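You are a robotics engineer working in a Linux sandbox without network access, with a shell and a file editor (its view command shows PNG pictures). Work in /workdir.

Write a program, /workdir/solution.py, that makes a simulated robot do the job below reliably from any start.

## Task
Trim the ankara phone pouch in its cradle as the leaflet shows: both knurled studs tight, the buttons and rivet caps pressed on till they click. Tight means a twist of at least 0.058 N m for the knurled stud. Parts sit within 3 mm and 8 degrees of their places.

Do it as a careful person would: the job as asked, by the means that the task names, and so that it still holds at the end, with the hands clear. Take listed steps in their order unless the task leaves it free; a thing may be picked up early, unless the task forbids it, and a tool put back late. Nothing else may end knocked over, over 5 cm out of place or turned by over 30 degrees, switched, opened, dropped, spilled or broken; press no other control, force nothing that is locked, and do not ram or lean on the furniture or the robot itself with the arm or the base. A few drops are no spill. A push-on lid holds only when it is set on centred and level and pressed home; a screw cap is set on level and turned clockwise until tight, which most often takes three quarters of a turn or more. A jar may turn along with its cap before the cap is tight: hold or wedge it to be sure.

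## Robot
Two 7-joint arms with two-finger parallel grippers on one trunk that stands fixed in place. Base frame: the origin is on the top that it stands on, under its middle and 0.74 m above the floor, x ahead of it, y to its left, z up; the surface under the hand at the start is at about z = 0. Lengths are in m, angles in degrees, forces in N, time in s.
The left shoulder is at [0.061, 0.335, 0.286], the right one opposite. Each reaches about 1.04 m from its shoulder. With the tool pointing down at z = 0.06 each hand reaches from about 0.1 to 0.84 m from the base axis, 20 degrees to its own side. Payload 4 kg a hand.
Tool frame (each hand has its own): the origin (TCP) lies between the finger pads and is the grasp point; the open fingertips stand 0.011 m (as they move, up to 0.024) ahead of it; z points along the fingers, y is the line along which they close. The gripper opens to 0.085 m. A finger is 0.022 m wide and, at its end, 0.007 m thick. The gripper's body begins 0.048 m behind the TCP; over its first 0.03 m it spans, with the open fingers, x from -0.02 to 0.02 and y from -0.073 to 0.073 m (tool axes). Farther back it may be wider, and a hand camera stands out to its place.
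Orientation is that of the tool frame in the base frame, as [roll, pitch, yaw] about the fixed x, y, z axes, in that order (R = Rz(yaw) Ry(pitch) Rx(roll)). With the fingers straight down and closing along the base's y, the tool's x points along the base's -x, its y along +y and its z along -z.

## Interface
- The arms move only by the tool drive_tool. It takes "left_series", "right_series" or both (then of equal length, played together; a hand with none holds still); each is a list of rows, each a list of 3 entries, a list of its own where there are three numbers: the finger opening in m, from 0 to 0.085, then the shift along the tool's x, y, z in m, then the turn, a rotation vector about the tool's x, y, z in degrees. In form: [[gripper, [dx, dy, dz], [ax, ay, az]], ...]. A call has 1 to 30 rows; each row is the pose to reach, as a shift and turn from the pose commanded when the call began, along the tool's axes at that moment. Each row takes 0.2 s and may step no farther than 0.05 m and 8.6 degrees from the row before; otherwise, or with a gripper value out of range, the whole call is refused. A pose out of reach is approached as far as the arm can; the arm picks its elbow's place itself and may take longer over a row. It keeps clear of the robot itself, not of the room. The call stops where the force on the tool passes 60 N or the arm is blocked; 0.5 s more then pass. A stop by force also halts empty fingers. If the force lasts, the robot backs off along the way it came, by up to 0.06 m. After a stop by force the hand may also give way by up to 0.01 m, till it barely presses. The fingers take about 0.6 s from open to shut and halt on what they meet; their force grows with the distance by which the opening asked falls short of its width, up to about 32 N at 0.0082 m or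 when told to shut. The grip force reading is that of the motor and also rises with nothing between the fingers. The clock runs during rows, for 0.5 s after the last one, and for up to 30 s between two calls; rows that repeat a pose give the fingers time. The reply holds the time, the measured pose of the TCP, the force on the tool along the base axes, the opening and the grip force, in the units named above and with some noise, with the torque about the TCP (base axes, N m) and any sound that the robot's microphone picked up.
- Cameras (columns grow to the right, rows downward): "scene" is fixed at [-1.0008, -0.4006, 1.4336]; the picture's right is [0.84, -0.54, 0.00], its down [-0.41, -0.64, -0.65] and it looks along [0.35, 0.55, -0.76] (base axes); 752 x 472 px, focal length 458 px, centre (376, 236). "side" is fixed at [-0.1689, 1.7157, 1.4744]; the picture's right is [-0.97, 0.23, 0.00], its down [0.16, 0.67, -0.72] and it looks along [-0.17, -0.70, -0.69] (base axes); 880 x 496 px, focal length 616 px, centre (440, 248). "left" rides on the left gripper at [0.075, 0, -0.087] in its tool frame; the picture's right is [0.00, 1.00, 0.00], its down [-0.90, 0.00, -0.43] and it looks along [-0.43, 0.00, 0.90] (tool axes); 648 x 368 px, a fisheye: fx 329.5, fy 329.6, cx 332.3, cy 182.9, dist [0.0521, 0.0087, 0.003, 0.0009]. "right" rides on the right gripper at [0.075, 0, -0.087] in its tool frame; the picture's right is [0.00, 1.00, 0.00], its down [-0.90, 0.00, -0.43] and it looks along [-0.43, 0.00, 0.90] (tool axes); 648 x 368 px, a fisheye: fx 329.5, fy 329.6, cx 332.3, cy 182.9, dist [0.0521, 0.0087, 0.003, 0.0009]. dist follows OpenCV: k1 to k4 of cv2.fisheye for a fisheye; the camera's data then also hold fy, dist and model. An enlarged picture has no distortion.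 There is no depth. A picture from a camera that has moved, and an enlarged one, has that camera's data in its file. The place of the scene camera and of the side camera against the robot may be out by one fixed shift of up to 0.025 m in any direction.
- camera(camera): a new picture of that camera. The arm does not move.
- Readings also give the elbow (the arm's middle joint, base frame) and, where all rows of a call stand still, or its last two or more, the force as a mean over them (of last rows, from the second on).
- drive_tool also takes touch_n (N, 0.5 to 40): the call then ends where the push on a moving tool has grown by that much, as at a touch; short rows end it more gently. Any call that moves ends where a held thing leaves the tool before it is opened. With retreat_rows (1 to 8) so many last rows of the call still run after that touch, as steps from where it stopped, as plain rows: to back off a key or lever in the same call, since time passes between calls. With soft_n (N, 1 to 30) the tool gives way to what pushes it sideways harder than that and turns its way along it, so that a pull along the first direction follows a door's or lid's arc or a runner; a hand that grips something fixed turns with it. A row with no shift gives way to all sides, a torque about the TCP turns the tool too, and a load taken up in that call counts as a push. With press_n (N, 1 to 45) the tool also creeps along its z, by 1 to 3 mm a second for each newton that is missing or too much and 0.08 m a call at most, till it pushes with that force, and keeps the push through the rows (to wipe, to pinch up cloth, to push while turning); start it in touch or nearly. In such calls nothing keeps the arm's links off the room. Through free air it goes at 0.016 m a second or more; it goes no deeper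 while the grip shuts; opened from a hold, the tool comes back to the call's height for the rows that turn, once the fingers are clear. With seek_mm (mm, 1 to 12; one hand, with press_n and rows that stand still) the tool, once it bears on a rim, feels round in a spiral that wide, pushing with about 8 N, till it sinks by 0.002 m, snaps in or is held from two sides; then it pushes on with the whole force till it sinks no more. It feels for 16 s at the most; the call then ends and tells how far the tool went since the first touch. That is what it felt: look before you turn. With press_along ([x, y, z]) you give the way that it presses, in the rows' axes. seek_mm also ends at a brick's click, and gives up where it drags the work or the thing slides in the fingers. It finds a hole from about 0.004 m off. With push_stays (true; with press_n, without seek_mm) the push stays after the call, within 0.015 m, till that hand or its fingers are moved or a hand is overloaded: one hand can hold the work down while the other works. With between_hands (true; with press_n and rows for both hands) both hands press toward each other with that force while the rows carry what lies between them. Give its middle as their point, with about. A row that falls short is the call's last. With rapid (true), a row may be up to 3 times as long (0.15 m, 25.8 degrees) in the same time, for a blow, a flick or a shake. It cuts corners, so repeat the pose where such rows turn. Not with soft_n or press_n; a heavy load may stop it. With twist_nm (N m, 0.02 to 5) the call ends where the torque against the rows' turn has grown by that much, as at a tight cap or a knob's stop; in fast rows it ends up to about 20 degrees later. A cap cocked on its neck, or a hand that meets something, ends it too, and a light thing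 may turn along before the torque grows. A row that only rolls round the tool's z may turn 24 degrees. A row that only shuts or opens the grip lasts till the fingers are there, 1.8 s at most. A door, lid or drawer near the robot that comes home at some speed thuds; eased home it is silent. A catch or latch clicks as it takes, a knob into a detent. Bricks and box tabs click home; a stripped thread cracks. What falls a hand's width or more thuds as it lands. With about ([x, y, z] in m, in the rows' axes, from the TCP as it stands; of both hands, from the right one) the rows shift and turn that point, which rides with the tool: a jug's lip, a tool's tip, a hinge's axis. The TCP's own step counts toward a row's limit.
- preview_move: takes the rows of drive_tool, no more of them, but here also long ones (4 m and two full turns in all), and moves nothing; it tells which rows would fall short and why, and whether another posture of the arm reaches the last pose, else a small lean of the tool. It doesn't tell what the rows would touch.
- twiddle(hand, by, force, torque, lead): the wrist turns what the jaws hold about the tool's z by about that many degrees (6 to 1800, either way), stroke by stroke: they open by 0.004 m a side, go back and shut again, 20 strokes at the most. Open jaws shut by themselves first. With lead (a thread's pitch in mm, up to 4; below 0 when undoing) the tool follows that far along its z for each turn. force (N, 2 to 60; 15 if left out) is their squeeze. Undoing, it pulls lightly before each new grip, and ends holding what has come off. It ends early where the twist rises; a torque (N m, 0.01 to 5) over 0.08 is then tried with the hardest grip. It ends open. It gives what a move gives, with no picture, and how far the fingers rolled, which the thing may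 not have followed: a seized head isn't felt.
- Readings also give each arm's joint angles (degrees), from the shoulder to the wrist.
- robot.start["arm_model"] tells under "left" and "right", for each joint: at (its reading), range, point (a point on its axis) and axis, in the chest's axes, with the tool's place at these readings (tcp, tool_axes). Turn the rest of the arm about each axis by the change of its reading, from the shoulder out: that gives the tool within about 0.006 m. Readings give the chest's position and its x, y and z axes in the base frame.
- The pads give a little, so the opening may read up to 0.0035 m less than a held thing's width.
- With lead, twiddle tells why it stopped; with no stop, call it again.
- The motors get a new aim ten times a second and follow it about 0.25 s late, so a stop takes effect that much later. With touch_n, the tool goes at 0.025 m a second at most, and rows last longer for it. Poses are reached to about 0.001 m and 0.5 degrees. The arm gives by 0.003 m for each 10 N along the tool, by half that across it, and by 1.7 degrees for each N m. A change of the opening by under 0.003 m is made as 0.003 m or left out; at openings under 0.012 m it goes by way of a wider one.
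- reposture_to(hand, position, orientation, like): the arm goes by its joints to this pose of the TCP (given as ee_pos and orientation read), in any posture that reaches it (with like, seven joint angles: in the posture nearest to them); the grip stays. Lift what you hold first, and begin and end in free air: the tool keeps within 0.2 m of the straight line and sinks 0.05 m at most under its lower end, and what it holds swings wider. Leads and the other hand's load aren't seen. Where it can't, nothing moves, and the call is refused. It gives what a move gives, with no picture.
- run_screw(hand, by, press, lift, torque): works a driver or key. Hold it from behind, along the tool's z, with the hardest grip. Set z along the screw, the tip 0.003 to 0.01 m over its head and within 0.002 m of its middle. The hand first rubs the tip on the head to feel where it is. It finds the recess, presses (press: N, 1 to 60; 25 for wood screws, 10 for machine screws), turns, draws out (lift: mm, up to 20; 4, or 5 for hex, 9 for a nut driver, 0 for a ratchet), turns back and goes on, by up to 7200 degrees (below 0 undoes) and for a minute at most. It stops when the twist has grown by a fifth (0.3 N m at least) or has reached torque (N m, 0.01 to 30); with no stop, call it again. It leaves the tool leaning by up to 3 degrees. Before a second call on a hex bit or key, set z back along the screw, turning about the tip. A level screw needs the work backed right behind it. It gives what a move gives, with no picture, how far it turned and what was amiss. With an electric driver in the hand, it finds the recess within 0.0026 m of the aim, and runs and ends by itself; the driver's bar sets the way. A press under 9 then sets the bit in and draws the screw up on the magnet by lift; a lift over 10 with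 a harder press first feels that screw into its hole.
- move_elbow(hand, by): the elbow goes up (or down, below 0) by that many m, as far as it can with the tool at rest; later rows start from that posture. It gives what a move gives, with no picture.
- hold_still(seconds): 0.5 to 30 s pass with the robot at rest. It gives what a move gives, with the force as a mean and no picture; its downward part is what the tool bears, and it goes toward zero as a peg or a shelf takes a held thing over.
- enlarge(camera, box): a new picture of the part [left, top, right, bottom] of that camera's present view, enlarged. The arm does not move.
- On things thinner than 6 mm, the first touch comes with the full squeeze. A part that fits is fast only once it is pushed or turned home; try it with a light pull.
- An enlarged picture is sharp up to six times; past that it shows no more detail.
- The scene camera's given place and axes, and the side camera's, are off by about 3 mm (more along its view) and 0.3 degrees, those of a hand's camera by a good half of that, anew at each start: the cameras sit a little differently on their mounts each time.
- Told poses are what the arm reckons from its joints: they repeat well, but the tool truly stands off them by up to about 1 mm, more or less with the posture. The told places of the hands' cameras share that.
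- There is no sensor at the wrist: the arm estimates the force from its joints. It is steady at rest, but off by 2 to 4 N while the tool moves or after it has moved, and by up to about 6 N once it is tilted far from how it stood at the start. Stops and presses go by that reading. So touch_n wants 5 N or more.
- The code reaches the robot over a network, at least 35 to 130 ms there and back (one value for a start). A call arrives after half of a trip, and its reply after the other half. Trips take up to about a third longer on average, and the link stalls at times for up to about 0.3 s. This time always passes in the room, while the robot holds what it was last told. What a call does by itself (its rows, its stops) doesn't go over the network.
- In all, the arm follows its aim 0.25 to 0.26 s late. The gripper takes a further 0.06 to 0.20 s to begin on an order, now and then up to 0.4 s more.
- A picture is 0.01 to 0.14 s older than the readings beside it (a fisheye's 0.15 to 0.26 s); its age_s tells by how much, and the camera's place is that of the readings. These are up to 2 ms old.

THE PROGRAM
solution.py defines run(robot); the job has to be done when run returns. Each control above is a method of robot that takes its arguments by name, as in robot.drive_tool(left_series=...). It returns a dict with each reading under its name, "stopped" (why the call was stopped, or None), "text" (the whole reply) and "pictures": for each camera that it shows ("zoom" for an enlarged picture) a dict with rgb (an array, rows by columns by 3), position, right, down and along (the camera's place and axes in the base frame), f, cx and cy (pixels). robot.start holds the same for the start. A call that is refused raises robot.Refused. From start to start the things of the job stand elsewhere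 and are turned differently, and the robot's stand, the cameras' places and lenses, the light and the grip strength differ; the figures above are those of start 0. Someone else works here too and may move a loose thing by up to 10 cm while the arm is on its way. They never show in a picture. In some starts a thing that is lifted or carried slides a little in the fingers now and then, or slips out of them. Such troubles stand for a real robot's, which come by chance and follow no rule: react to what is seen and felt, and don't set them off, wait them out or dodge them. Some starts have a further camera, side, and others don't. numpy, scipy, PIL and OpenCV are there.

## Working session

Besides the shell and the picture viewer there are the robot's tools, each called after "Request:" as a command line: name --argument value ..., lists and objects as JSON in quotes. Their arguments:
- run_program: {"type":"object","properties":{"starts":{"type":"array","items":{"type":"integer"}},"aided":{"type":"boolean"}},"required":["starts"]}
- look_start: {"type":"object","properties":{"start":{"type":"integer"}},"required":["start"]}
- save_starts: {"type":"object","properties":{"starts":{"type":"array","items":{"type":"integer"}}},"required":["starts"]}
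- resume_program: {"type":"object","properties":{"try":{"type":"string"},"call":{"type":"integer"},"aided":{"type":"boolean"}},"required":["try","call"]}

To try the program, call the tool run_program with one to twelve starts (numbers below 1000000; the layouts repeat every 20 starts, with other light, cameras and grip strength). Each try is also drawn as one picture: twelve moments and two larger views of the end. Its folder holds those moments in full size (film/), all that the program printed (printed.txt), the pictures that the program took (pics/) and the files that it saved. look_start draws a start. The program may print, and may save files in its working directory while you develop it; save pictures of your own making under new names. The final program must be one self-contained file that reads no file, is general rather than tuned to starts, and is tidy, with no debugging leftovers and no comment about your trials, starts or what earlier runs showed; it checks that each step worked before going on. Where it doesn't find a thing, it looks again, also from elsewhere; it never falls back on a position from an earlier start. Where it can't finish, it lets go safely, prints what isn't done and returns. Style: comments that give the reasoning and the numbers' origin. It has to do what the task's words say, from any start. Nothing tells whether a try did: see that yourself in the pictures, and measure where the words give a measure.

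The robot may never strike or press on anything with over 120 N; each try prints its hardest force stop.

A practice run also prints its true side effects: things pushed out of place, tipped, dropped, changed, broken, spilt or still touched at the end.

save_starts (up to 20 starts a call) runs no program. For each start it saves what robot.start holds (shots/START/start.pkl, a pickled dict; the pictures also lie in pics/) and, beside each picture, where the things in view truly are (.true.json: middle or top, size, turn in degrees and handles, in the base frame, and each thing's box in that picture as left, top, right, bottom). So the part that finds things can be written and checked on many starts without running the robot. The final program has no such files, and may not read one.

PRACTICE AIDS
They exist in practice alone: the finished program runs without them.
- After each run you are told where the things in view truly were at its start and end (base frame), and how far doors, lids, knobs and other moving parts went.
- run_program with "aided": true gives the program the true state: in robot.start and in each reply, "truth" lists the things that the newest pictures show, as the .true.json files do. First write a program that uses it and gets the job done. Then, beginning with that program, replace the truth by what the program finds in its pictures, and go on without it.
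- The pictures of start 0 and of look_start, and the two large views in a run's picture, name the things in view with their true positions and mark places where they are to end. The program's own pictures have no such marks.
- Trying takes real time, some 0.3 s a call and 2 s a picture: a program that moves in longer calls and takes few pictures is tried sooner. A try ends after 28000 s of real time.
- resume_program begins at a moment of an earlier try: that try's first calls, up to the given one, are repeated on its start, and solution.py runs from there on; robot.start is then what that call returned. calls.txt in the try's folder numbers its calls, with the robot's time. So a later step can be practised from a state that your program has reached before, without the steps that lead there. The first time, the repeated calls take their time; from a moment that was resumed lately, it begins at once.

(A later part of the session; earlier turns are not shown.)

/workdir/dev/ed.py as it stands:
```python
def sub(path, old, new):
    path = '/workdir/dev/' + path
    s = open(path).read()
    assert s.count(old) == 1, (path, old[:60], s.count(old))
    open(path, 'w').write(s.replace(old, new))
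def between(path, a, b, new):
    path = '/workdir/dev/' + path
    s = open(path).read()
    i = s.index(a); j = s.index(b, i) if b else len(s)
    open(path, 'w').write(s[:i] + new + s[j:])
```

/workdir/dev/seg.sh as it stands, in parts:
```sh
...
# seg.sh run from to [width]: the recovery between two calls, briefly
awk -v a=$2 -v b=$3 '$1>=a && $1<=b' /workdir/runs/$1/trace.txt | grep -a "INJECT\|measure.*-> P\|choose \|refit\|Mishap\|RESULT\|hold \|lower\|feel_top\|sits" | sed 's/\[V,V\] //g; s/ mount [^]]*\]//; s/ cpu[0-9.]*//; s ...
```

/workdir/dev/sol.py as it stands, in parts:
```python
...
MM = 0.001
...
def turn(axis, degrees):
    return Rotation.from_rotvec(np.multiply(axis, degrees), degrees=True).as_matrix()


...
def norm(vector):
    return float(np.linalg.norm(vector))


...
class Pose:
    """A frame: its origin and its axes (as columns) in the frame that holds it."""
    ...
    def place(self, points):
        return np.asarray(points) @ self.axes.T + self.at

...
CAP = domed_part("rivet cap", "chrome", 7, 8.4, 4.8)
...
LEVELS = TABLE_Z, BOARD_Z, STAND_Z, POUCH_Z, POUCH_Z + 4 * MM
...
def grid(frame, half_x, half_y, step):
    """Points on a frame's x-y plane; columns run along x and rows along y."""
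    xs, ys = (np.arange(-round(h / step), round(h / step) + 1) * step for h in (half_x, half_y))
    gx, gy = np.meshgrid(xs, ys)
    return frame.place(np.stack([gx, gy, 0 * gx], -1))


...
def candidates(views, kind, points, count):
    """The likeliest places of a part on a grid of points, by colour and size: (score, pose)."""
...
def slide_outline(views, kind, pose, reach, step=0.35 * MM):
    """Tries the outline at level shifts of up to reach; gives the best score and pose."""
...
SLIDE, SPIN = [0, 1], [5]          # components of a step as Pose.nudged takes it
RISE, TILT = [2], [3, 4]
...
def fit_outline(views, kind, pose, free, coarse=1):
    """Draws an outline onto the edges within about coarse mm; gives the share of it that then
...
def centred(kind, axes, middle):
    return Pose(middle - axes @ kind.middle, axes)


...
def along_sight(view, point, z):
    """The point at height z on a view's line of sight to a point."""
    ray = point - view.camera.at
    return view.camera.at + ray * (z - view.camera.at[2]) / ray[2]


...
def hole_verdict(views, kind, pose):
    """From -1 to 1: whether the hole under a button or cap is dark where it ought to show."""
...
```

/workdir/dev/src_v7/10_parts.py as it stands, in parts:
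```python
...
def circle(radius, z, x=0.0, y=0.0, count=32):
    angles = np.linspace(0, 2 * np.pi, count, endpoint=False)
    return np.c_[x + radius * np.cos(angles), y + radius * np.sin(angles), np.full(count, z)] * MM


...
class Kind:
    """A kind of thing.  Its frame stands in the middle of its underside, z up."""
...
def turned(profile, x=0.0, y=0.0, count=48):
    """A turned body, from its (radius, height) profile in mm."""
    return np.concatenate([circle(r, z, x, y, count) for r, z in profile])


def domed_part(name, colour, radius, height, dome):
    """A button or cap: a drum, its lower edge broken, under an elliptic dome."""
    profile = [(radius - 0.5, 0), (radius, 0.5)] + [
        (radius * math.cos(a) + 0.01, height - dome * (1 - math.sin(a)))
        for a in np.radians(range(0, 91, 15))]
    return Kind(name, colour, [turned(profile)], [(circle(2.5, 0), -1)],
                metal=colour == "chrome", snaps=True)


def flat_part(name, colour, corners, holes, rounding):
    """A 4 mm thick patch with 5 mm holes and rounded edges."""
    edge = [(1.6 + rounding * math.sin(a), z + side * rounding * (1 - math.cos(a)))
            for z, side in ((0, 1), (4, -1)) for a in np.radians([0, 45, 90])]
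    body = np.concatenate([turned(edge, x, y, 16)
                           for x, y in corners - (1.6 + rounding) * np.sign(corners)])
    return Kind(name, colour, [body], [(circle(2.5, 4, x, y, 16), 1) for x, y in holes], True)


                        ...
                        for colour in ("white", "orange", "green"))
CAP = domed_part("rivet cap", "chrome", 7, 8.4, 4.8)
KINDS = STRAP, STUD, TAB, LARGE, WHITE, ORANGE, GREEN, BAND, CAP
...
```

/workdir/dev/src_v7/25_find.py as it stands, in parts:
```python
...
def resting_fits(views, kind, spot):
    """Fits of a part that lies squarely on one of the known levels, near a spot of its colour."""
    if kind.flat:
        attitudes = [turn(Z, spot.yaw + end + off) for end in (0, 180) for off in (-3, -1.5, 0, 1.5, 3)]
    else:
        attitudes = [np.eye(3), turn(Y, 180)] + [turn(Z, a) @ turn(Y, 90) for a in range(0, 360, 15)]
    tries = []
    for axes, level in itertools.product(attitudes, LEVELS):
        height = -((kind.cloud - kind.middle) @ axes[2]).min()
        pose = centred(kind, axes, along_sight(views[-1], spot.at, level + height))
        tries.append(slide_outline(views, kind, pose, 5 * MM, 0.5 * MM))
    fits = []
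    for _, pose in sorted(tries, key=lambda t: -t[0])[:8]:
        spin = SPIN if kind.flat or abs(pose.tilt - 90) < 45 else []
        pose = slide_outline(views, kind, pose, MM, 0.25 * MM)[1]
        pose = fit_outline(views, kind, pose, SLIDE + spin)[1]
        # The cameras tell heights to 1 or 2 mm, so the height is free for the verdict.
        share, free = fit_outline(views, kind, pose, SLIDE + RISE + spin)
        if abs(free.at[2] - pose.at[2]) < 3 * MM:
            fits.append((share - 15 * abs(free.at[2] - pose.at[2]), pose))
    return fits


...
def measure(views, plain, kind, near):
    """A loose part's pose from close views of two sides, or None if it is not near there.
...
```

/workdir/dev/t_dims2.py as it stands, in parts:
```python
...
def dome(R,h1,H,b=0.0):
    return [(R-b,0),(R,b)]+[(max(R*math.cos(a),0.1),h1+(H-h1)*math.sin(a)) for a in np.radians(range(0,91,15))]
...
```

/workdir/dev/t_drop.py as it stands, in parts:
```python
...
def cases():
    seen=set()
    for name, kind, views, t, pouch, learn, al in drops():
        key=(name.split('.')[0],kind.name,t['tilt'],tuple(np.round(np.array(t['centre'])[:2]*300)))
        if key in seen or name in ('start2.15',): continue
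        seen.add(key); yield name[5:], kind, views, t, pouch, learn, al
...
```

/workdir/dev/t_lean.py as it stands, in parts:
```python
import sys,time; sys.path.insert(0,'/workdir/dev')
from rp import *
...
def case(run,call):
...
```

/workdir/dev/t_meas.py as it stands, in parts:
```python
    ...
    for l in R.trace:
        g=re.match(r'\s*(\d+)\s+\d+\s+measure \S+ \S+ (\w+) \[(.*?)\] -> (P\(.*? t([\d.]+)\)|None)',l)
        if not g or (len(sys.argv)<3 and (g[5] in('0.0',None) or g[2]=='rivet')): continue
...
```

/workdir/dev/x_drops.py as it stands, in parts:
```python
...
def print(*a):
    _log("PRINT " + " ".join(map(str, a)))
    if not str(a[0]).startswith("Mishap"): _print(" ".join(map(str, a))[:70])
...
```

```bash
cd /workdir/dev; cat > t_caps.py <<'E'
"""All recorded inspections of one kind, against the truth: python3 t_caps.py part(0/1) key"""
import sys,re,glob; sys.path.insert(0,'/workdir/dev')
from t_lean import *
import t_drop
key=sys.argv[2] if len(sys.argv)>2 else 'rivet'
def all_cases():
    for d in sorted(glob.glob('/workdir/runs/01[89]_*')+glob.glob('/workdir/runs/02[2-9]_*')):
        if not os.path.exists(d+'/trace.txt'): continue
        for l in open(d+'/trace.txt',errors='ignore'):
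            if re.search(r' measure \S+ \S+ '+key,l) and 'TRUE' in l:
                yield os.path.basename(d)[1:].replace('_start','.')+':'+l.split()[0], (os.path.basename(d),int(l.split()[0]))
    for c in t_drop.cases():
        if key in c[1].name: yield c[0],c
for i,(name,c) in enumerate(all_cases()):
    if i%2!=int(sys.argv[1]): continue
    if len(c)==2:
        views,plain,kind,near,tr=case(*c)
        ts=[(np.array(eval(a))*MM,int(b)) for a,b in re.findall(r'(\[[-\d, ]+\]) y\S+ t(\d+)',tr)]
        cen,tilt=min(ts,key=lambda t:norm(t[0]-near))
        if norm((cen-near)[:2])>0.04: cen=None
    else:
        _,kind,views,t,*_=c; plain=views; cen,tilt=np.array(t['centre']),t['tilt']; near=cen+[0.004,-0.004,0]
    Q={}
    def w(*a): Q['r']=resting_fits(*a); return Q['r']
    sol.resting_fits=w
    p=sol.measure(views,plain,kind,near)
    if cen is None: print('none' if p is None else 'FALSE',name,'%.2f'%max([f[0] for f in Q.get('r',[])]+[0])); continue
    ok=p is not None and abs(p.tilt-tilt)<12 and norm(p.place(kind.middle)-cen)<0.005
    good=[f[0] for f in Q.get('r',[]) if abs(f[1].tilt-tilt)<12]; other=[f[0] for f in Q.get('r',[]) if abs(f[1].tilt-tilt)>=12]
    print('ok' if ok else 'BAD',name,'t%d'%tilt,'%.2f/%.2f'%(max(good+[0]),max(other+[0])),'' if p is None else 't%d'%p.tilt+(' y%.1f'%p.axes[1,2] if abs(tilt-90)<20 else ''))
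E
cat > tc.sh <<'E'
cd /workdir/dev; export OMP_NUM_THREADS=1 OPENBLAS_NUM_THREADS=1
(python3 t_caps.py 0 "$@" > /tmp/f.txt &  python3 t_caps.py 1 "$@" > /tmp/r.txt; wait); cat /tmp/f.txt /tmp/r.txt > /tmp/all.txt
grep -v "^ok.* t0 " /tmp/all.txt | sort | tr '\n' '|'; echo; echo "upright ok: $(grep -c '^ok.* t0 ' /tmp/all.txt), shares: $(grep '^ok.* t0 ' /tmp/all.txt | awk '{print $4}' | sort | head -8 | tr '\n' ' ')"
E
bash tc.sh
cat > /tmp/e4.py <<'E'
import sys; sys.path.insert(0,'/workdir/dev')
from ed import *
between('src/10_parts.py','def domed_part(','def flat_part(','''def domed_part(name, colour, radius, height, dome, chamfer=0.5, marks=(2.5,)):
    """A button or cap: a drum, its lower edge broken, under an elliptic dome."""
    profile = [(radius - chamfer, 0), (radius, chamfer)] + [
        (radius * math.cos(a) + 0.01, height - dome * (1 - math.sin(a)))
        for a in np.radians(range(0, 91, 15))]
    return Kind(name, colour, [turned(profile)], [(circle(r, 0), -1) for r in marks],
                metal=colour == "chrome", snaps=True)


''')
sub('src/10_parts.py','"chrome", 7, 8.4, 4.8)','"chrome", 7, 8.4, 2.4, 0.9, (3.05, 6.1))')
sub('src/25_find.py','''    fits = []
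    for _, pose in sorted(tries, key=lambda t: -t[0])[:8]:
''','''    # A round part gets its chance upright, on its side and upside down alike.
    poses = [pose for _, pose in sorted(tries, key=lambda t: -t[0])]
    fits = []
    for pose in (pose for tilt, count in ((0, 8 if kind.flat else 2), (90, 8), (180, 2))
                 for pose in [pose for pose in poses if round(pose.tilt) == tilt][:count]):
''')
E
python3 /tmp/e4.py; bash build.sh 2>/dev/null || (cd ..; bash dev/build.sh); echo NEW; bash tc.sh
```

```text
BAD 1.14 t0 0.00/0.00 |BAD 19.21:1335 t0 0.52/0.56 t17|BAD 22.22:1260 t0 0.49/0.47 t17|BAD 22.22:1311 t0 0.00/0.57 t21|BAD 22.22:1496 t180 0.27/0.55 t28|BAD 22.22:1559 t180 0.00/0.51 t53|BAD 22.22:1675 t180 0.00/0.00 |BAD 22.22:1680 t180 0.00/0.53 t89|BAD 22.28:2138 t0 0.00/0.56 t89|BAD 4.8 t0 0.00/0.63 t34|BAD 9.10 t0 0.40/0.67 t89|none 18.14:610 0.00|none 19.21:1231 0.44|none 19.21:1330 0.00|none 22.22:1198 0.51|none 22.22:1360 0.00|none 22.22:1554 0.00|none 22.22:1608 0.32|none 22.22:1614 0.00|none 22.22:1779 0.22|none 22.24:1280 0.00|none 22.24:1419 0.00|none 22.24:1522 0.23|none 22.28:1724 0.00|none 22.28:1786 0.00|none 22.28:1884 0.00|none 22.28:1943 0.00|none 22.28:2006 0.00|none 22.28:2066 0.00|none 22.28:2133 0.00|none 22.28:2191 0.00|ok 22.22:1366 t180 0.69/0.57 t180|ok 22.22:1390 t90 0.56/0.27 t89 y-1.0|ok 22.22:1414 t180 0.70/0.39 t180|ok 22.22:1437 t85 0.64/0.29 t89 y-1.0|ok 22.22:1456 t180 0.79/0.57 t180|ok 22.22:1477 t85 0.64/0.22 t89 y-1.0|ok 22.22:1619 t180 0.70/0.68 t180|ok 22.22:1784 t180 0.73/0.72 t180|ok 22.22:1803 t87 0.69/0.39 t89 y0.9|ok 22.24:1285 t180 0.62/0.54 t180|ok 22.24:1316 t180 0.74/0.66 t180|ok 22.24:1335 t90 0.58/0.38 t89 y1.0|ok 8.12 t171 0.76/0.68 t180|ok 9.12 t90 0.57/0.00 t89 y1.0|
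upright ok: 47, shares: 0.54/0.49 0.56/0.49 0.58/0.57 0.61/0.45 0.61/0.61 0.64/0.56 0.66/0.56 0.68/0.55 
NEW
BAD 1.14 t0 0.00/0.00 |BAD 22.22:1311 t0 0.47/0.59 t89|BAD 22.22:1456 t180 0.19/0.45 t53|BAD 22.22:1496 t180 0.17/0.45 t33|BAD 22.22:1675 t180 0.00/0.00 |BAD 22.22:1680 t180 0.36/0.46 t26|BAD 4.8 t0 0.60/0.64 t89|BAD 7.6 t0 0.52/0.49 t46|BAD 9.10 t0 0.42/0.59 t89|none 18.14:610 0.00|none 19.21:1231 0.43|none 19.21:1330 0.00|none 22.22:1198 0.42|none 22.22:1360 0.00|none 22.22:1554 0.00|none 22.22:1608 0.38|none 22.22:1614 0.00|none 22.22:1779 0.27|none 22.24:1280 0.00|none 22.24:1419 0.00|none 22.24:1522 0.21|none 22.28:1724 0.00|none 22.28:1786 0.00|none 22.28:1884 0.00|none 22.28:1943 0.00|none 22.28:2006 0.00|none 22.28:2066 0.00|none 22.28:2133 0.00|none 22.28:2191 0.00|ok 22.22:1366 t180 0.80/0.63 t180|ok 22.22:1390 t90 0.78/0.30 t89 y-1.0|ok 22.22:1414 t180 0.84/0.44 t180|ok 22.22:1437 t85 0.88/0.36 t89 y-1.0|ok 22.22:1477 t85 0.90/0.25 t89 y-1.0|ok 22.22:1559 t180 0.81/0.68 t180|ok 22.22:1619 t180 0.84/0.74 t180|ok 22.22:1784 t180 0.78/0.65 t180|ok 22.22:1803 t87 0.82/0.32 t89 y1.0|ok 22.24:1285 t180 0.79/0.64 t180|ok 22.24:1316 t180 0.83/0.79 t180|ok 22.24:1335 t90 0.87/0.40 t89 y1.0|ok 8.12 t171 0.58/0.73 t180|ok 9.12 t90 0.77/0.30 t89 y-1.0|
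upright ok: 49, shares: 0.40/0.49 0.59/0.55 0.59/0.56 0.60/0.55 0.62/0.56 0.63/0.47 0.63/0.59 0.64/0.49 
```

```bash
cd /workdir/dev; cat > /tmp/c.py <<'E'
import sys; sys.path.insert(0,'/workdir/dev')
from t_lean import *
import t_drop
from t_drop import overlay as ov
cs=[]
for run,call,cen,ax in (('022_start22',1456,(417,206,13),180),('022_start22',1496,(417,208,13),180),('022_start22',1680,(373,197,13),180),('022_start22',1311,(337,219,35),0)):
    views,plain,kind,near,tr=case(run,call); cs.append((call,views,near,np.array(cen)*MM,ax))
for c in t_drop.cases():
    if c[0] in('4.8','7.6','9.10'): cen=np.array(c[3]['centre']); cs.append((c[0],c[2],cen+[0.004,-0.004,0],cen,0))
T=[]
for name,views,near,cen,ax in cs:
    spots = candidates(views[-1:], CAP, grid(Pose(near), 0.06, 0.06, MM), 3)
    s,spot=sorted(spots,key=lambda s:norm(s[1].at-near))[0]
    level=min(LEVELS,key=lambda l:abs(l+.0042-cen[2])); c0=np.array([*cen[:2],level+.0042])
    sc,p=slide_outline(views,CAP,centred(CAP,turn(Y,ax),c0),4*MM,.25*MM)
    sh,p=fit_outline(views,CAP,p,SLIDE); sh2,q=fit_outline(views,CAP,p,SLIDE+RISE)
    print(name,'spot off',np.round((along_sight(views[-1],spot.at,c0[2])-p.place(CAP.middle))*1e3,1)[:2],'slide %.2f share %.2f free %.2f dz %.1f'%(sc,sh,sh2,(q.at[2]-p.at[2])*1e3),'h%.1f'%hole_verdict(views,CAP,p))
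    T.append(np.vstack([ov(v,CAP,p,p.place(CAP.middle),200) for v in views]))
Image.fromarray(np.hstack(T)).save('/workdir/view/a.png')
E
python3 /tmp/c.py
```

```text
1456 spot off [-5.2 -6.6] slide 0.57 share 0.70 free 0.83 dz 1.3 h1.0
1496 spot off [-5.7 -6.6] slide 0.62 share 0.84 free 0.85 dz 0.5 h1.0
1680 spot off [4.  6.2] slide 0.58 share 0.77 free 0.79 dz -0.6 h0.5
1311 spot off [ 0.2 -1.3] slide 0.54 share 0.70 free 0.69 dz -0.5 h0.0
4.8 spot off [-3.  -0.3] slide 0.47 share 0.55 free 0.63 dz 2.6 h0.0
7.6 spot off [-0.8 -1.9] slide 0.55 share 0.75 free 0.73 dz -0.7 h0.0
9.10 spot off [ 10.1 -11.3] slide 0.53 share 0.41 free 0.72 dz 3.0 h0.0
```

View /workdir/view/a.png

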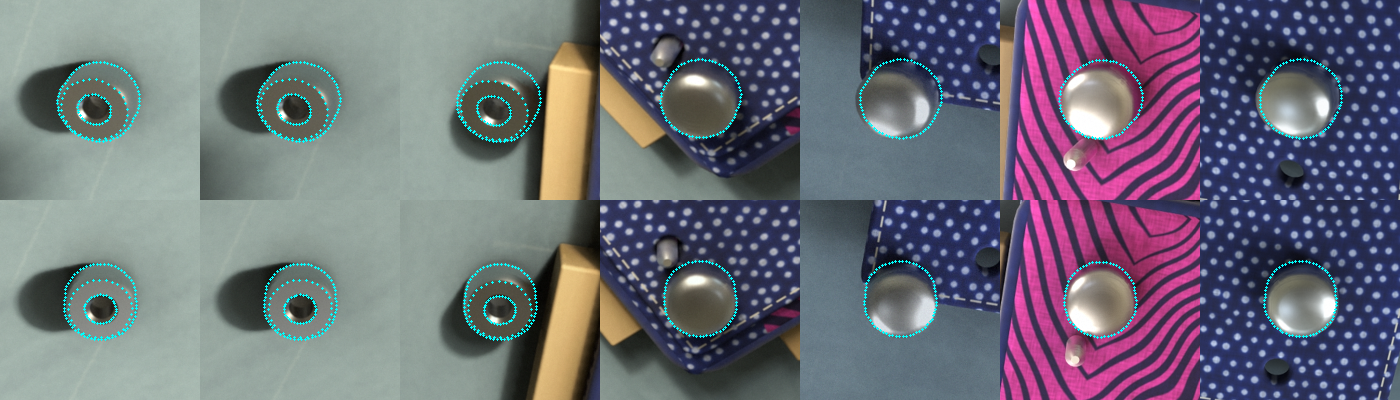

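```bash
cd /workdir/dev; cat > /tmp/e5.py <<'E'
import sys; sys.path.insert(0,'/workdir/dev')
from ed import *
sub('src/25_find.py','''    # A round part gets its chance upright, on its side and upside down alike.
    poses = [pose for _, pose in sorted(tries, key=lambda t: -t[0])]
    fits = []
    for pose in (pose for tilt, count in ((0, 8 if kind.flat else 2), (90, 8), (180, 2))
                 for pose in [pose for pose in poses if round(pose.tilt) == tilt][:count]):
''','''    # A round part gets its chance upright, on its side and upside down alike.
    poses = [pose for _, pose in sorted(tries, key=lambda t: -t[0])]
    groups = [[pose for pose in poses if round(pose.tilt) == tilt] for tilt in (0, 90, 180)]
    fits = []
    for pose in (pose for group in groups for pose in group[:8]):
''')
sub('src/25_find.py','''        tries.append(slide_outline(views, kind, pose, 5 * MM, 0.5 * MM))
''','''        # The spot of a cap is drawn toward the edge of its shadow by up to 9 mm.
        tries.append(slide_outline(views, kind, pose, (9 if kind is CAP else 5) * MM, 0.5 * MM))
''')
E
python3 /tmp/e5.py; (cd ..; bash dev/build.sh); time bash tc.sh | sed 's/none [^|]*|//g'
```

```text
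BAD 1.14 t0 0.00/0.00 |BAD 22.22:1311 t0 0.47/0.59 t89|BAD 22.22:1675 t180 0.00/0.00 |BAD 4.8 t0 0.60/0.64 t89|BAD 7.6 t0 0.52/0.49 t46|BAD 9.10 t0 0.42/0.59 t89|ok 22.22:1366 t180 0.80/0.63 t180|ok 22.22:1390 t90 0.78/0.33 t89 y-1.0|ok 22.22:1414 t180 0.84/0.73 t180|ok 22.22:1437 t85 0.88/0.36 t89 y-1.0|ok 22.22:1456 t180 0.82/0.79 t180|ok 22.22:1477 t85 0.90/0.31 t89 y-1.0|ok 22.22:1496 t180 0.85/0.84 t180|ok 22.22:1559 t180 0.81/0.80 t180|ok 22.22:1619 t180 0.84/0.74 t180|ok 22.22:1680 t180 0.78/0.75 t180|ok 22.22:1784 t180 0.78/0.65 t180|ok 22.22:1803 t87 0.82/0.32 t89 y1.0|ok 22.24:1285 t180 0.79/0.64 t180|ok 22.24:1316 t180 0.83/0.79 t180|ok 22.24:1335 t90 0.87/0.40 t89 y1.0|ok 8.12 t171 0.58/0.73 t180|ok 9.12 t90 0.77/0.30 t89 y-1.0|
upright ok: 49, shares: 0.59/0.55 0.59/0.56 0.60/0.55 0.62/0.56 0.63/0.47 0.63/0.59 0.64/0.49 0.64/0.54 
real	2m34.742s
user	4m44.299s
sys	0m4.017s
```

```bash
cd /workdir; ls dev dev/src; wc -l dev/src/*.py; cat dev/src/50_plan.py
```

```text
dev:
ba.py
base.py
build.sh
collect.py
dd.py
ds.py
ed.py
fail.sh
mont.py
mounts.pkl
pins.py
pn.py
proto.py
rp.py
seg.sh
sheet.py
sol.py
src
src_v1
src_v2
src_v3
src_v4
src_v5
src_v6
src_v7
t_cap.py
t_caps.py
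t_close.py
t_dims.py
t_dims2.py
t_drop.py
t_false.py
t_lean.py
t_loc.py
t_meas.py
t_plan.py
t_pouch.py
t_sits.py
t_survey.py
t_survey2.py
tc.sh
td.sh
trace.py
x003.npy
x_drag.py
x_drops.py
x_flat.py
x_round.py
x_sink.py

dev/src:
00_head.py
10_parts.py
20_view.py
25_find.py
30_pouch.py
40_hand.py
50_plan.py
60_job.py
   82 dev/src/00_head.py
  119 dev/src/10_parts.py
   97 dev/src/20_view.py
  334 dev/src/25_find.py
  152 dev/src/30_pouch.py
  266 dev/src/40_hand.py
  302 dev/src/50_plan.py
  557 dev/src/60_job.py
 1909 total


# ---------------------------------------------------------------------------- planning

@dataclass
class Block:
    """An obstacle: a box that stands on the table under a pose."""
    pose: Pose
    half: tuple
    top: float

    def distance(self, points):
        beyond = np.c_[abs(self.pose.local(points)[:, :2]) - self.half, points[:, 2] - self.top]
        return np.linalg.norm(np.maximum(beyond, 0), axis=1) + np.minimum(beyond.max(1), 0)

    def gap_to(self, point):
        """How far beside the box a point is, seen from above."""
        return self.distance(np.array([[*point[:2], -1.0]]))[0]


def block_of(kind, pose):
    points = Pose.level(*pose.at, pose.yaw).local(pose.place(kind.cloud))
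    return Block(Pose.level(*pose.at, pose.yaw), tuple(abs(points[:, :2]).max(0)),
                 pose.at[2] + points[:, 2].max())


def fixture_blocks(pouch):
    """The board, the pouch, the six blocks of its cradle and its pins."""
    boxes = [(0, 40, 320, 130, 9), (0, 0, 90, 50, 27)]
    boxes += [(x, y, 20, 4.5, 23) for x in (54, -54) for y in (55, -55)]
    boxes += [(x, 0, 4.5, 30, 23) for x in (95, -95)]
    boxes += [(x, y, 2, 2, 27 + h) for x, y, h in PIN_PLACES + [(53, 35, 13), (53, -35, 13)]]
    return [Block(pouch @ Pose.level(x * MM, y * MM, 0), (hx * MM, hy * MM), top * MM)
            for x, y, hx, hy, top in boxes]


def gripper_points(gap):
    """Points on the outside of the fingers, and on the body, wrist and camera, in tool axes."""
    tip, inner = fingertip(gap), gap / 2
    fingers = [(x, side * (inner + out * MM), tip - back * MM)
               for back, outs, half in ((0, (0, 3.5, 7), 11), (4, (0, 7), 11), (4, (10,), 6),
                                        (10, (0, 7), 11), (10, (13,), 6), (22, (0, 8, 16), 11))
               for out in outs for x in np.linspace(-half, half, 5) * MM for side in (-1, 1)]
    body = [(x, y, z) for x in (-0.02, 0.02) for y, z in ((-0.073, -0.048), (0.073, -0.048),
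                                                          (-inner - 0.025, tip - 0.04),
                                                          (inner + 0.025, tip - 0.04))]
    wrist = [point for z in (-85, -130, -200, -310) for point in circle(50, z, count=8)]
    camera = [(x, y, z) for x, z in ((0.07, -0.072), (0.105, -0.09)) for y in (-0.03, 0.03)]
    return np.array(fingers), np.array(body + wrist + camera)


class Leaflet:
    """The leaflet's easel behind the board: 0.42 m wide, leaning back by 27 degrees."""

    def __init__(self, views, pouch):
        # Its foot is the line beyond the board where white card begins behind red-brown wood.
        step = 3 * MM
        points = grid(Pose.level(pouch.at[0] + 0.24, pouch.at[1], TABLE_Z), 0.065, 0.45, step)
        plans = [view.plan(points) for view in views]
        total = sum((rgb + 6.0) * shown[..., None] for rgb, shown in plans) + [1.3, 1.0, 1.0]
        wood = np.clip(np.log(total[..., 0] / total[..., 1]), 0, 0.4).astype(np.float32)
        best = -np.inf
        for yaw in range(-12, 13):
            x, y, _ = np.moveaxis(grid(Pose.level(0, 0, 0, -yaw), 0.06, 0.24, step), -1, 0)
            card = (abs(x - 0.006) < 0.006) & (abs(y) < 0.21)
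            beside = (abs(x) < 0.012) & (abs(y) < 0.235) & ~card
            score = cv2.filter2D(wood, -1, beside / beside.sum() - card / card.sum(),
                                 borderType=cv2.BORDER_REPLICATE)
            if score.max() > best:
                best = score.max()
                self.foot = Pose(points[np.unravel_index(score.argmax(), score.shape)], turn(Z, yaw))

    def distance(self, points):
        x, y, z = self.foot.local(points).T
        slope = math.radians(27)
        return np.max([z * math.sin(slope) - x * math.cos(slope), abs(y) - 0.215, z - 0.27], axis=0)


def clearance(stance, gap, blocks, leaflet):
    """The least room that the gripper has from things, in m (below 0: it hits)."""
    fingers, body = (stance.pose.place(points) for points in gripper_points(gap))
    room = min(leaflet.distance(fingers).min(), leaflet.distance(body).min() - 8 * MM,
               body[:, 2].min() - 0.015)
    for block in blocks:
        if block.top > fingers[:, 2].min() and block.gap_to(stance.at) < 0.09:
            room = min(room, block.distance(fingers).min())
        if block.top > body[:, 2].min() - 0.01:
            # The body's points are few, so each stands for all within 30 mm round it.
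            over = body[block.distance(body * [1, 1, 0] - Z) < 0.03, 2]
            room = min(room, over.min(initial=1.0) - block.top - 3 * MM)
    return room


MARGIN = 4 * MM                    # between each open finger and the part


def on_stand(kind, pose):
    return abs(underside(kind, pose) - STAND_Z) < 0.1 * MM


def grip_line(kind, pose, crosswise):
    """The yaw at which the fingers close on a part rightly, and its period.

    Straps are held across, the tab by its ends and the band across: only so do the fingers
    find room between the parts that are on the pouch by then.  Crosswise to that they can only
    be laid aside.  A round part that lies aslant is held across its axis, so that leaning the
    hand rights it.
    """
    x, y, _ = pose.axes[:, int((kind is STRAP) == crosswise) if kind.flat else 2]
    if kind.flat or math.hypot(x, y) > 0.2:
        return math.degrees(math.atan2(y, x)), 180
    return pose.yaw, 15


def grip_span(kind, pose, yaw):
    """The point of a part that comes midway between the fingers at a yaw, and its width there."""
    points, middle, across = kind.cloud, kind.middle, turn(Z, yaw) @ Y
    if kind is STRAP:
        # The D-ring reaches 16.5 mm beyond the leather and is wider, so the fingers keep off it.
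        points, middle = np.r_[points, [[40.5 * MM, 0, 2 * MM]]], middle - 3 * MM * X
    reach = (pose.place(points) - pose.place(middle)) @ across
    return pose.place(middle) + across * (reach.max() + reach.min()) / 2, float(np.ptp(reach))


def grip_stance(kind, pose, yaw, lean, aside):
    """Where the tool stands to hold a part, by aside off the fingers' middle, and how far the
    fingertips then reach past the part's middle."""
    axes = attitude(yaw, lean)
    middle, width = grip_span(kind, pose, yaw)
    middle = middle + aside * (np.cross(axes[:, 1], -pose.axes[:, 2]) if kind.flat else axes[:, 0])
    # The fingertips go down to the part's underside (a stud's knurl begins 3 mm up), but
    # their lower corner, 11 mm off the middle, stays 1.2 mm over what lies beneath.  Beside a
    # stand it may reach 3 mm under the part, which then still comes onto its pins.
    wished = kind.middle[2] - 2 * MM * (kind is STUD) + abs(axes[:, 1] @ pose.axes[:, 2]) * width / 2
    floor = underside(kind, pose) - 4.2 * MM * on_stand(kind, pose)
    depth = min(wished, (floor + 1.2 * MM + 11 * MM * abs(axes[2, 0]) - middle[2]) / axes[2, 2])
    return Stance(middle + axes[:, 2] * (depth - fingertip(width)), yaw, lean), depth


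def facing(point, yaw, lean, distance):
    """The stance that has a point in the middle of the picture, this far ahead of the TCP."""
    ahead = [0.075 - 0.478 * (distance + 0.087), 0.0, distance]
    return Stance(point - attitude(yaw, lean) @ ahead, yaw, lean)


@dataclass
class Plan:
    cost: float
    hand: Hand
    pick: Stance
    aside: float = 0.0
    drop: Stance = None
    to_seat: bool = False


@dataclass
class Planner:
    """Weighs the ways to take a part from where it lies to its seat, or to a free spot.

    Costs count about one for each mm of room that is missing or each 4 degrees of lean.
    """
    kind: Kind
    pose: Pose
    pouch: Pose
    blocks: list
    leaflet: Leaflet
    failures: list
    crosswise: bool = False

    HOVER = 0.04       # of the fingertips over the board, before a part is laid down

    def __post_init__(self):
        yaw, _ = grip_line(self.kind, self.pose, self.crosswise)
        self.gap = grip_span(self.kind, self.pose, yaw)[1] + 2 * MARGIN

    def both_ways(self):
        """This planner and, for a strap or the tab, one that grips it crosswise."""
        return [self] + [replace(self, crosswise=True)] * (self.kind in (STRAP, TAB))

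    def yaws(self, pose, hand):
        first, step = grip_line(self.kind, pose, self.crosswise)
        yaws = hand.easy_yaw + wrap(first - hand.easy_yaw, step) + step * np.arange(-12, 13)
        return [float(yaw) for yaw in yaws if abs(yaw - hand.easy_yaw) < 150]

    def cost(self, hand, stance, wanted, shut=False):
        if not all(hand.comfortable(s) for s in (stance, stance.shifted(0.07 * Z))):
            return math.inf
        room = clearance(stance, 0.0 if shut else self.gap, self.blocks, self.leaflet)
        short = max(0.0, wanted - room) / MM
        again = sum(hand is other and stance.near(failed, 0.015, 20) for other, failed in self.failures)
        return short + 0.3 * short ** 2 + ((stance.yaw - hand.easy_yaw) / 130) ** 4 + 6 * again

    def picks(self, hand, lean, aside):
        kind, pose = self.kind, self.pose
        for yaw in self.yaws(pose, hand):
            stance, depth = grip_stance(kind, pose, yaw, lean, aside)
            along, across, _ = abs(pose.axes[:, 2] @ stance.pose.axes)
            # On the long side of a flat part even a fingertip's lower corner alone gets a hold.
            if depth + kind.flat * along * 11 * MM > 0.5 * MM:
                shallow = max(0.0, 0.4 * kind.middle[2] - depth) / MM
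                # A part that slopes from one finger to the other by over 20 degrees may tip up,
                # and the round wire of a D-ring is apt to slip.
                unsure = 25 * max(0.0, across - 0.35) + 13 * (kind is STRAP and self.crosswise)
                cost = self.cost(hand, stance, 5 * MM) + abs(aside) / (3 * MM) + shallow + unsure
                if cost < 40:
                    yield Plan(cost, hand, stance, aside)

    def all_picks(self, hand):
        """Picks at any lean, and off the middle by up to a quarter of a flat part's side."""
        kind = self.kind
        most = kind.size[int((kind is STRAP) == self.crosswise)] / 4 if kind.flat else 6 * MM
        for lean, share in itertools.product((0, 10, -10, 20, -20, 30, -30, 45), (0, 0.5, -0.5, 1, -1)):
            yield from self.picks(hand, lean, share * most)

    def to_seat(self, hands, place):
        """Plans with room for the fingers at both ends, as upright as the arm can do it."""
        kind, target, plans = self.kind, place.on(self.pouch), []
        for lean, hand, aside in itertools.product((0, 6, -6, 12, -12, 18, -18, 25, -25), hands,
                                                   (0.0,) if kind.flat else (0.0, 4 * MM, -4 * MM)):
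            leaning = (abs(lean) + 2 * (lean < 0)) / 4
            if plans and leaning > min(plan.cost for plan in plans) + 4:
                break
            ends = {}
            for plan in self.picks(hand, lean, aside):
                held = plan.pick.pose.inverse() @ self.pose
                for yaw in self.yaws(target, hand):
                    # Straps and the tab have a right way round.
                    if kind in (STRAP, TAB) and (attitude(yaw, lean) @ held.axes)[:, 0] @ target.axes[:, 0] < 0:
                        continue
                    drop = Stance(target.at - attitude(yaw, lean) @ held.at, yaw, lean)
                    if yaw not in ends or kind.flat:
                        ends[yaw] = self.cost(hand, drop.shifted(max(place.loose, 1.5) * MM * Z), 3 * MM)
                    plans.append(replace(plan, drop=drop, to_seat=True, cost=plan.cost + leaning
                                         + ends[yaw] + abs(yaw - plan.pick.yaw) / 300))
        return plans

    def free_spots(self, hand, lean):
        """(cost, stance) over the empty strip of board beyond the pouch, best first."""
        spots = []
        for along in (-0.06, 0.0, 0.06, -0.13, 0.13):
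            spot = np.array([*self.pouch.place([along, 0.112, 0.0])[:2], BOARD_Z + 0.012])
            room = min(block.gap_to(spot) for block in self.blocks if block.top > BOARD_Z + MM)
            crowded = max(0.0, 0.02 + norm(self.kind.size) / 2 - room) / (3 * MM)
            crowded += 3 * self.kind.flat * (norm((spot - self.pose.at)[:2]) < 0.03)
            for yaw in hand.easy_yaw + np.arange(-135, 136, 30):
                stance = Stance(spot - attitude(yaw, lean)[:, 2] * fingertip(self.gap), yaw, lean)
                spots.append((crowded + self.cost(hand, stance, 8 * MM),
                              stance.shifted((self.HOVER - 0.012) * Z)))
        return sorted(spots, key=lambda spot: spot[0])

    def to_free_spot(self, hands):
        """Plans that lay a part down as near upright as a change of lean brings it.  The board
        allows about 85 degrees at a time, so a part that is upside down goes by its side."""
        kind, plans = self.kind, []
        for hand in hands:
            spots = {lean: self.free_spots(hand, lean)[:6:2] for lean in range(-30, 61, 15)}
            for plan, (lean, ends) in itertools.product(self.all_picks(hand), spots.items()):
                held, axes = plan.pick.pose.inverse() @ self.pose, attitude(0.0, lean)
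                tilt = Pose(held.at, axes @ held.axes).tilt
                corner = axes[2, 2] * fingertip(self.gap) - 11 * MM * abs(axes[2, 0])
                fall = max(0.0, (held.place(kind.cloud) @ axes[2]).min() - corner)
                cost = (plan.cost + (abs(plan.pick.lean) + abs(lean)) / 30 + fall / (3 * MM)
                        + tilt / 5 + abs(wrap(tilt, 90)) / 5)
                plans += [replace(plan, cost=cost + more, drop=drop) for more, drop in ends]
        return plans

    def strokes(self, hands):
        """Plans that draw a flat part toward more room, with the shut fingertips on its top."""
        kind, pose, plans = self.kind, self.pose, []
        face = grid(Pose(kind.middle), *(kind.size[:2] / 2 - MM), 2 * MM).reshape(-1, 3)
        middle, points = pose.place(kind.middle), pose.place(face)
        lying = Pose.level(*middle[:2], underside(kind, pose), pose.yaw)
        top = points[np.linalg.norm(points - middle, axis=1) < 0.012, 2].max() + 2 * MM
        start = np.array([*middle[:2], top])

        def overlap(points):
            return sum(np.sum(block.distance(points) < -0.5 * MM) for block in self.blocks)

        def cramped(there):
            tries = itertools.product(replace(self, pose=there).both_ways(), hands, (0, 12))
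            return min((plan.cost for planner, hand, lean in tries
                        for plan in planner.picks(hand, lean, 0.0)), default=40)

        for way in (turn(Z, pose.yaw + angle) @ X for angle in range(0, 360, 30)):
            ends = []
            for far in np.arange(10, 71, 10) * MM:
                if overlap(points + far * way) > overlap(points):
                    break
                there = lying.shifted(far * way)
                ends.append((cramped(there) + 6 * bool(overlap(there.place(face))) + far / (10 * MM), far))
            cost, far = min(ends, default=(math.inf, 0.0))
            # Down a slope of over 25 degrees the fingertips mostly slide, and the part stays.
            cost += 30 * max(0.0, way @ pose.axes[:, 2] - 0.3)
            # The part follows about half of a stroke; over 35 mm the fingertips would run off it.
            end = start + min(2 * far, 35 * MM) * way + (lying.at[2] + kind.size[2] - top) * Z
            for hand, more, lean in itertools.product(hands if cost < 20 else (), range(-135, 136, 45), (0, 12)):
                yaw = hand.easy_yaw + wrap(pose.yaw - hand.easy_yaw, 45) + more
                line = [Stance(tip - attitude(yaw, lean)[:, 2] * fingertip(0.0), yaw, lean)
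                        for tip in np.linspace(start, end, 4)]
                room = max(self.cost(hand, stance, 2 * MM, shut=True) for stance in line)
                plans.append(Plan(cost + room + lean / 4, hand, line[0], drop=line[-1]))
        return [plan for plan in plans if plan.cost < 25]
```

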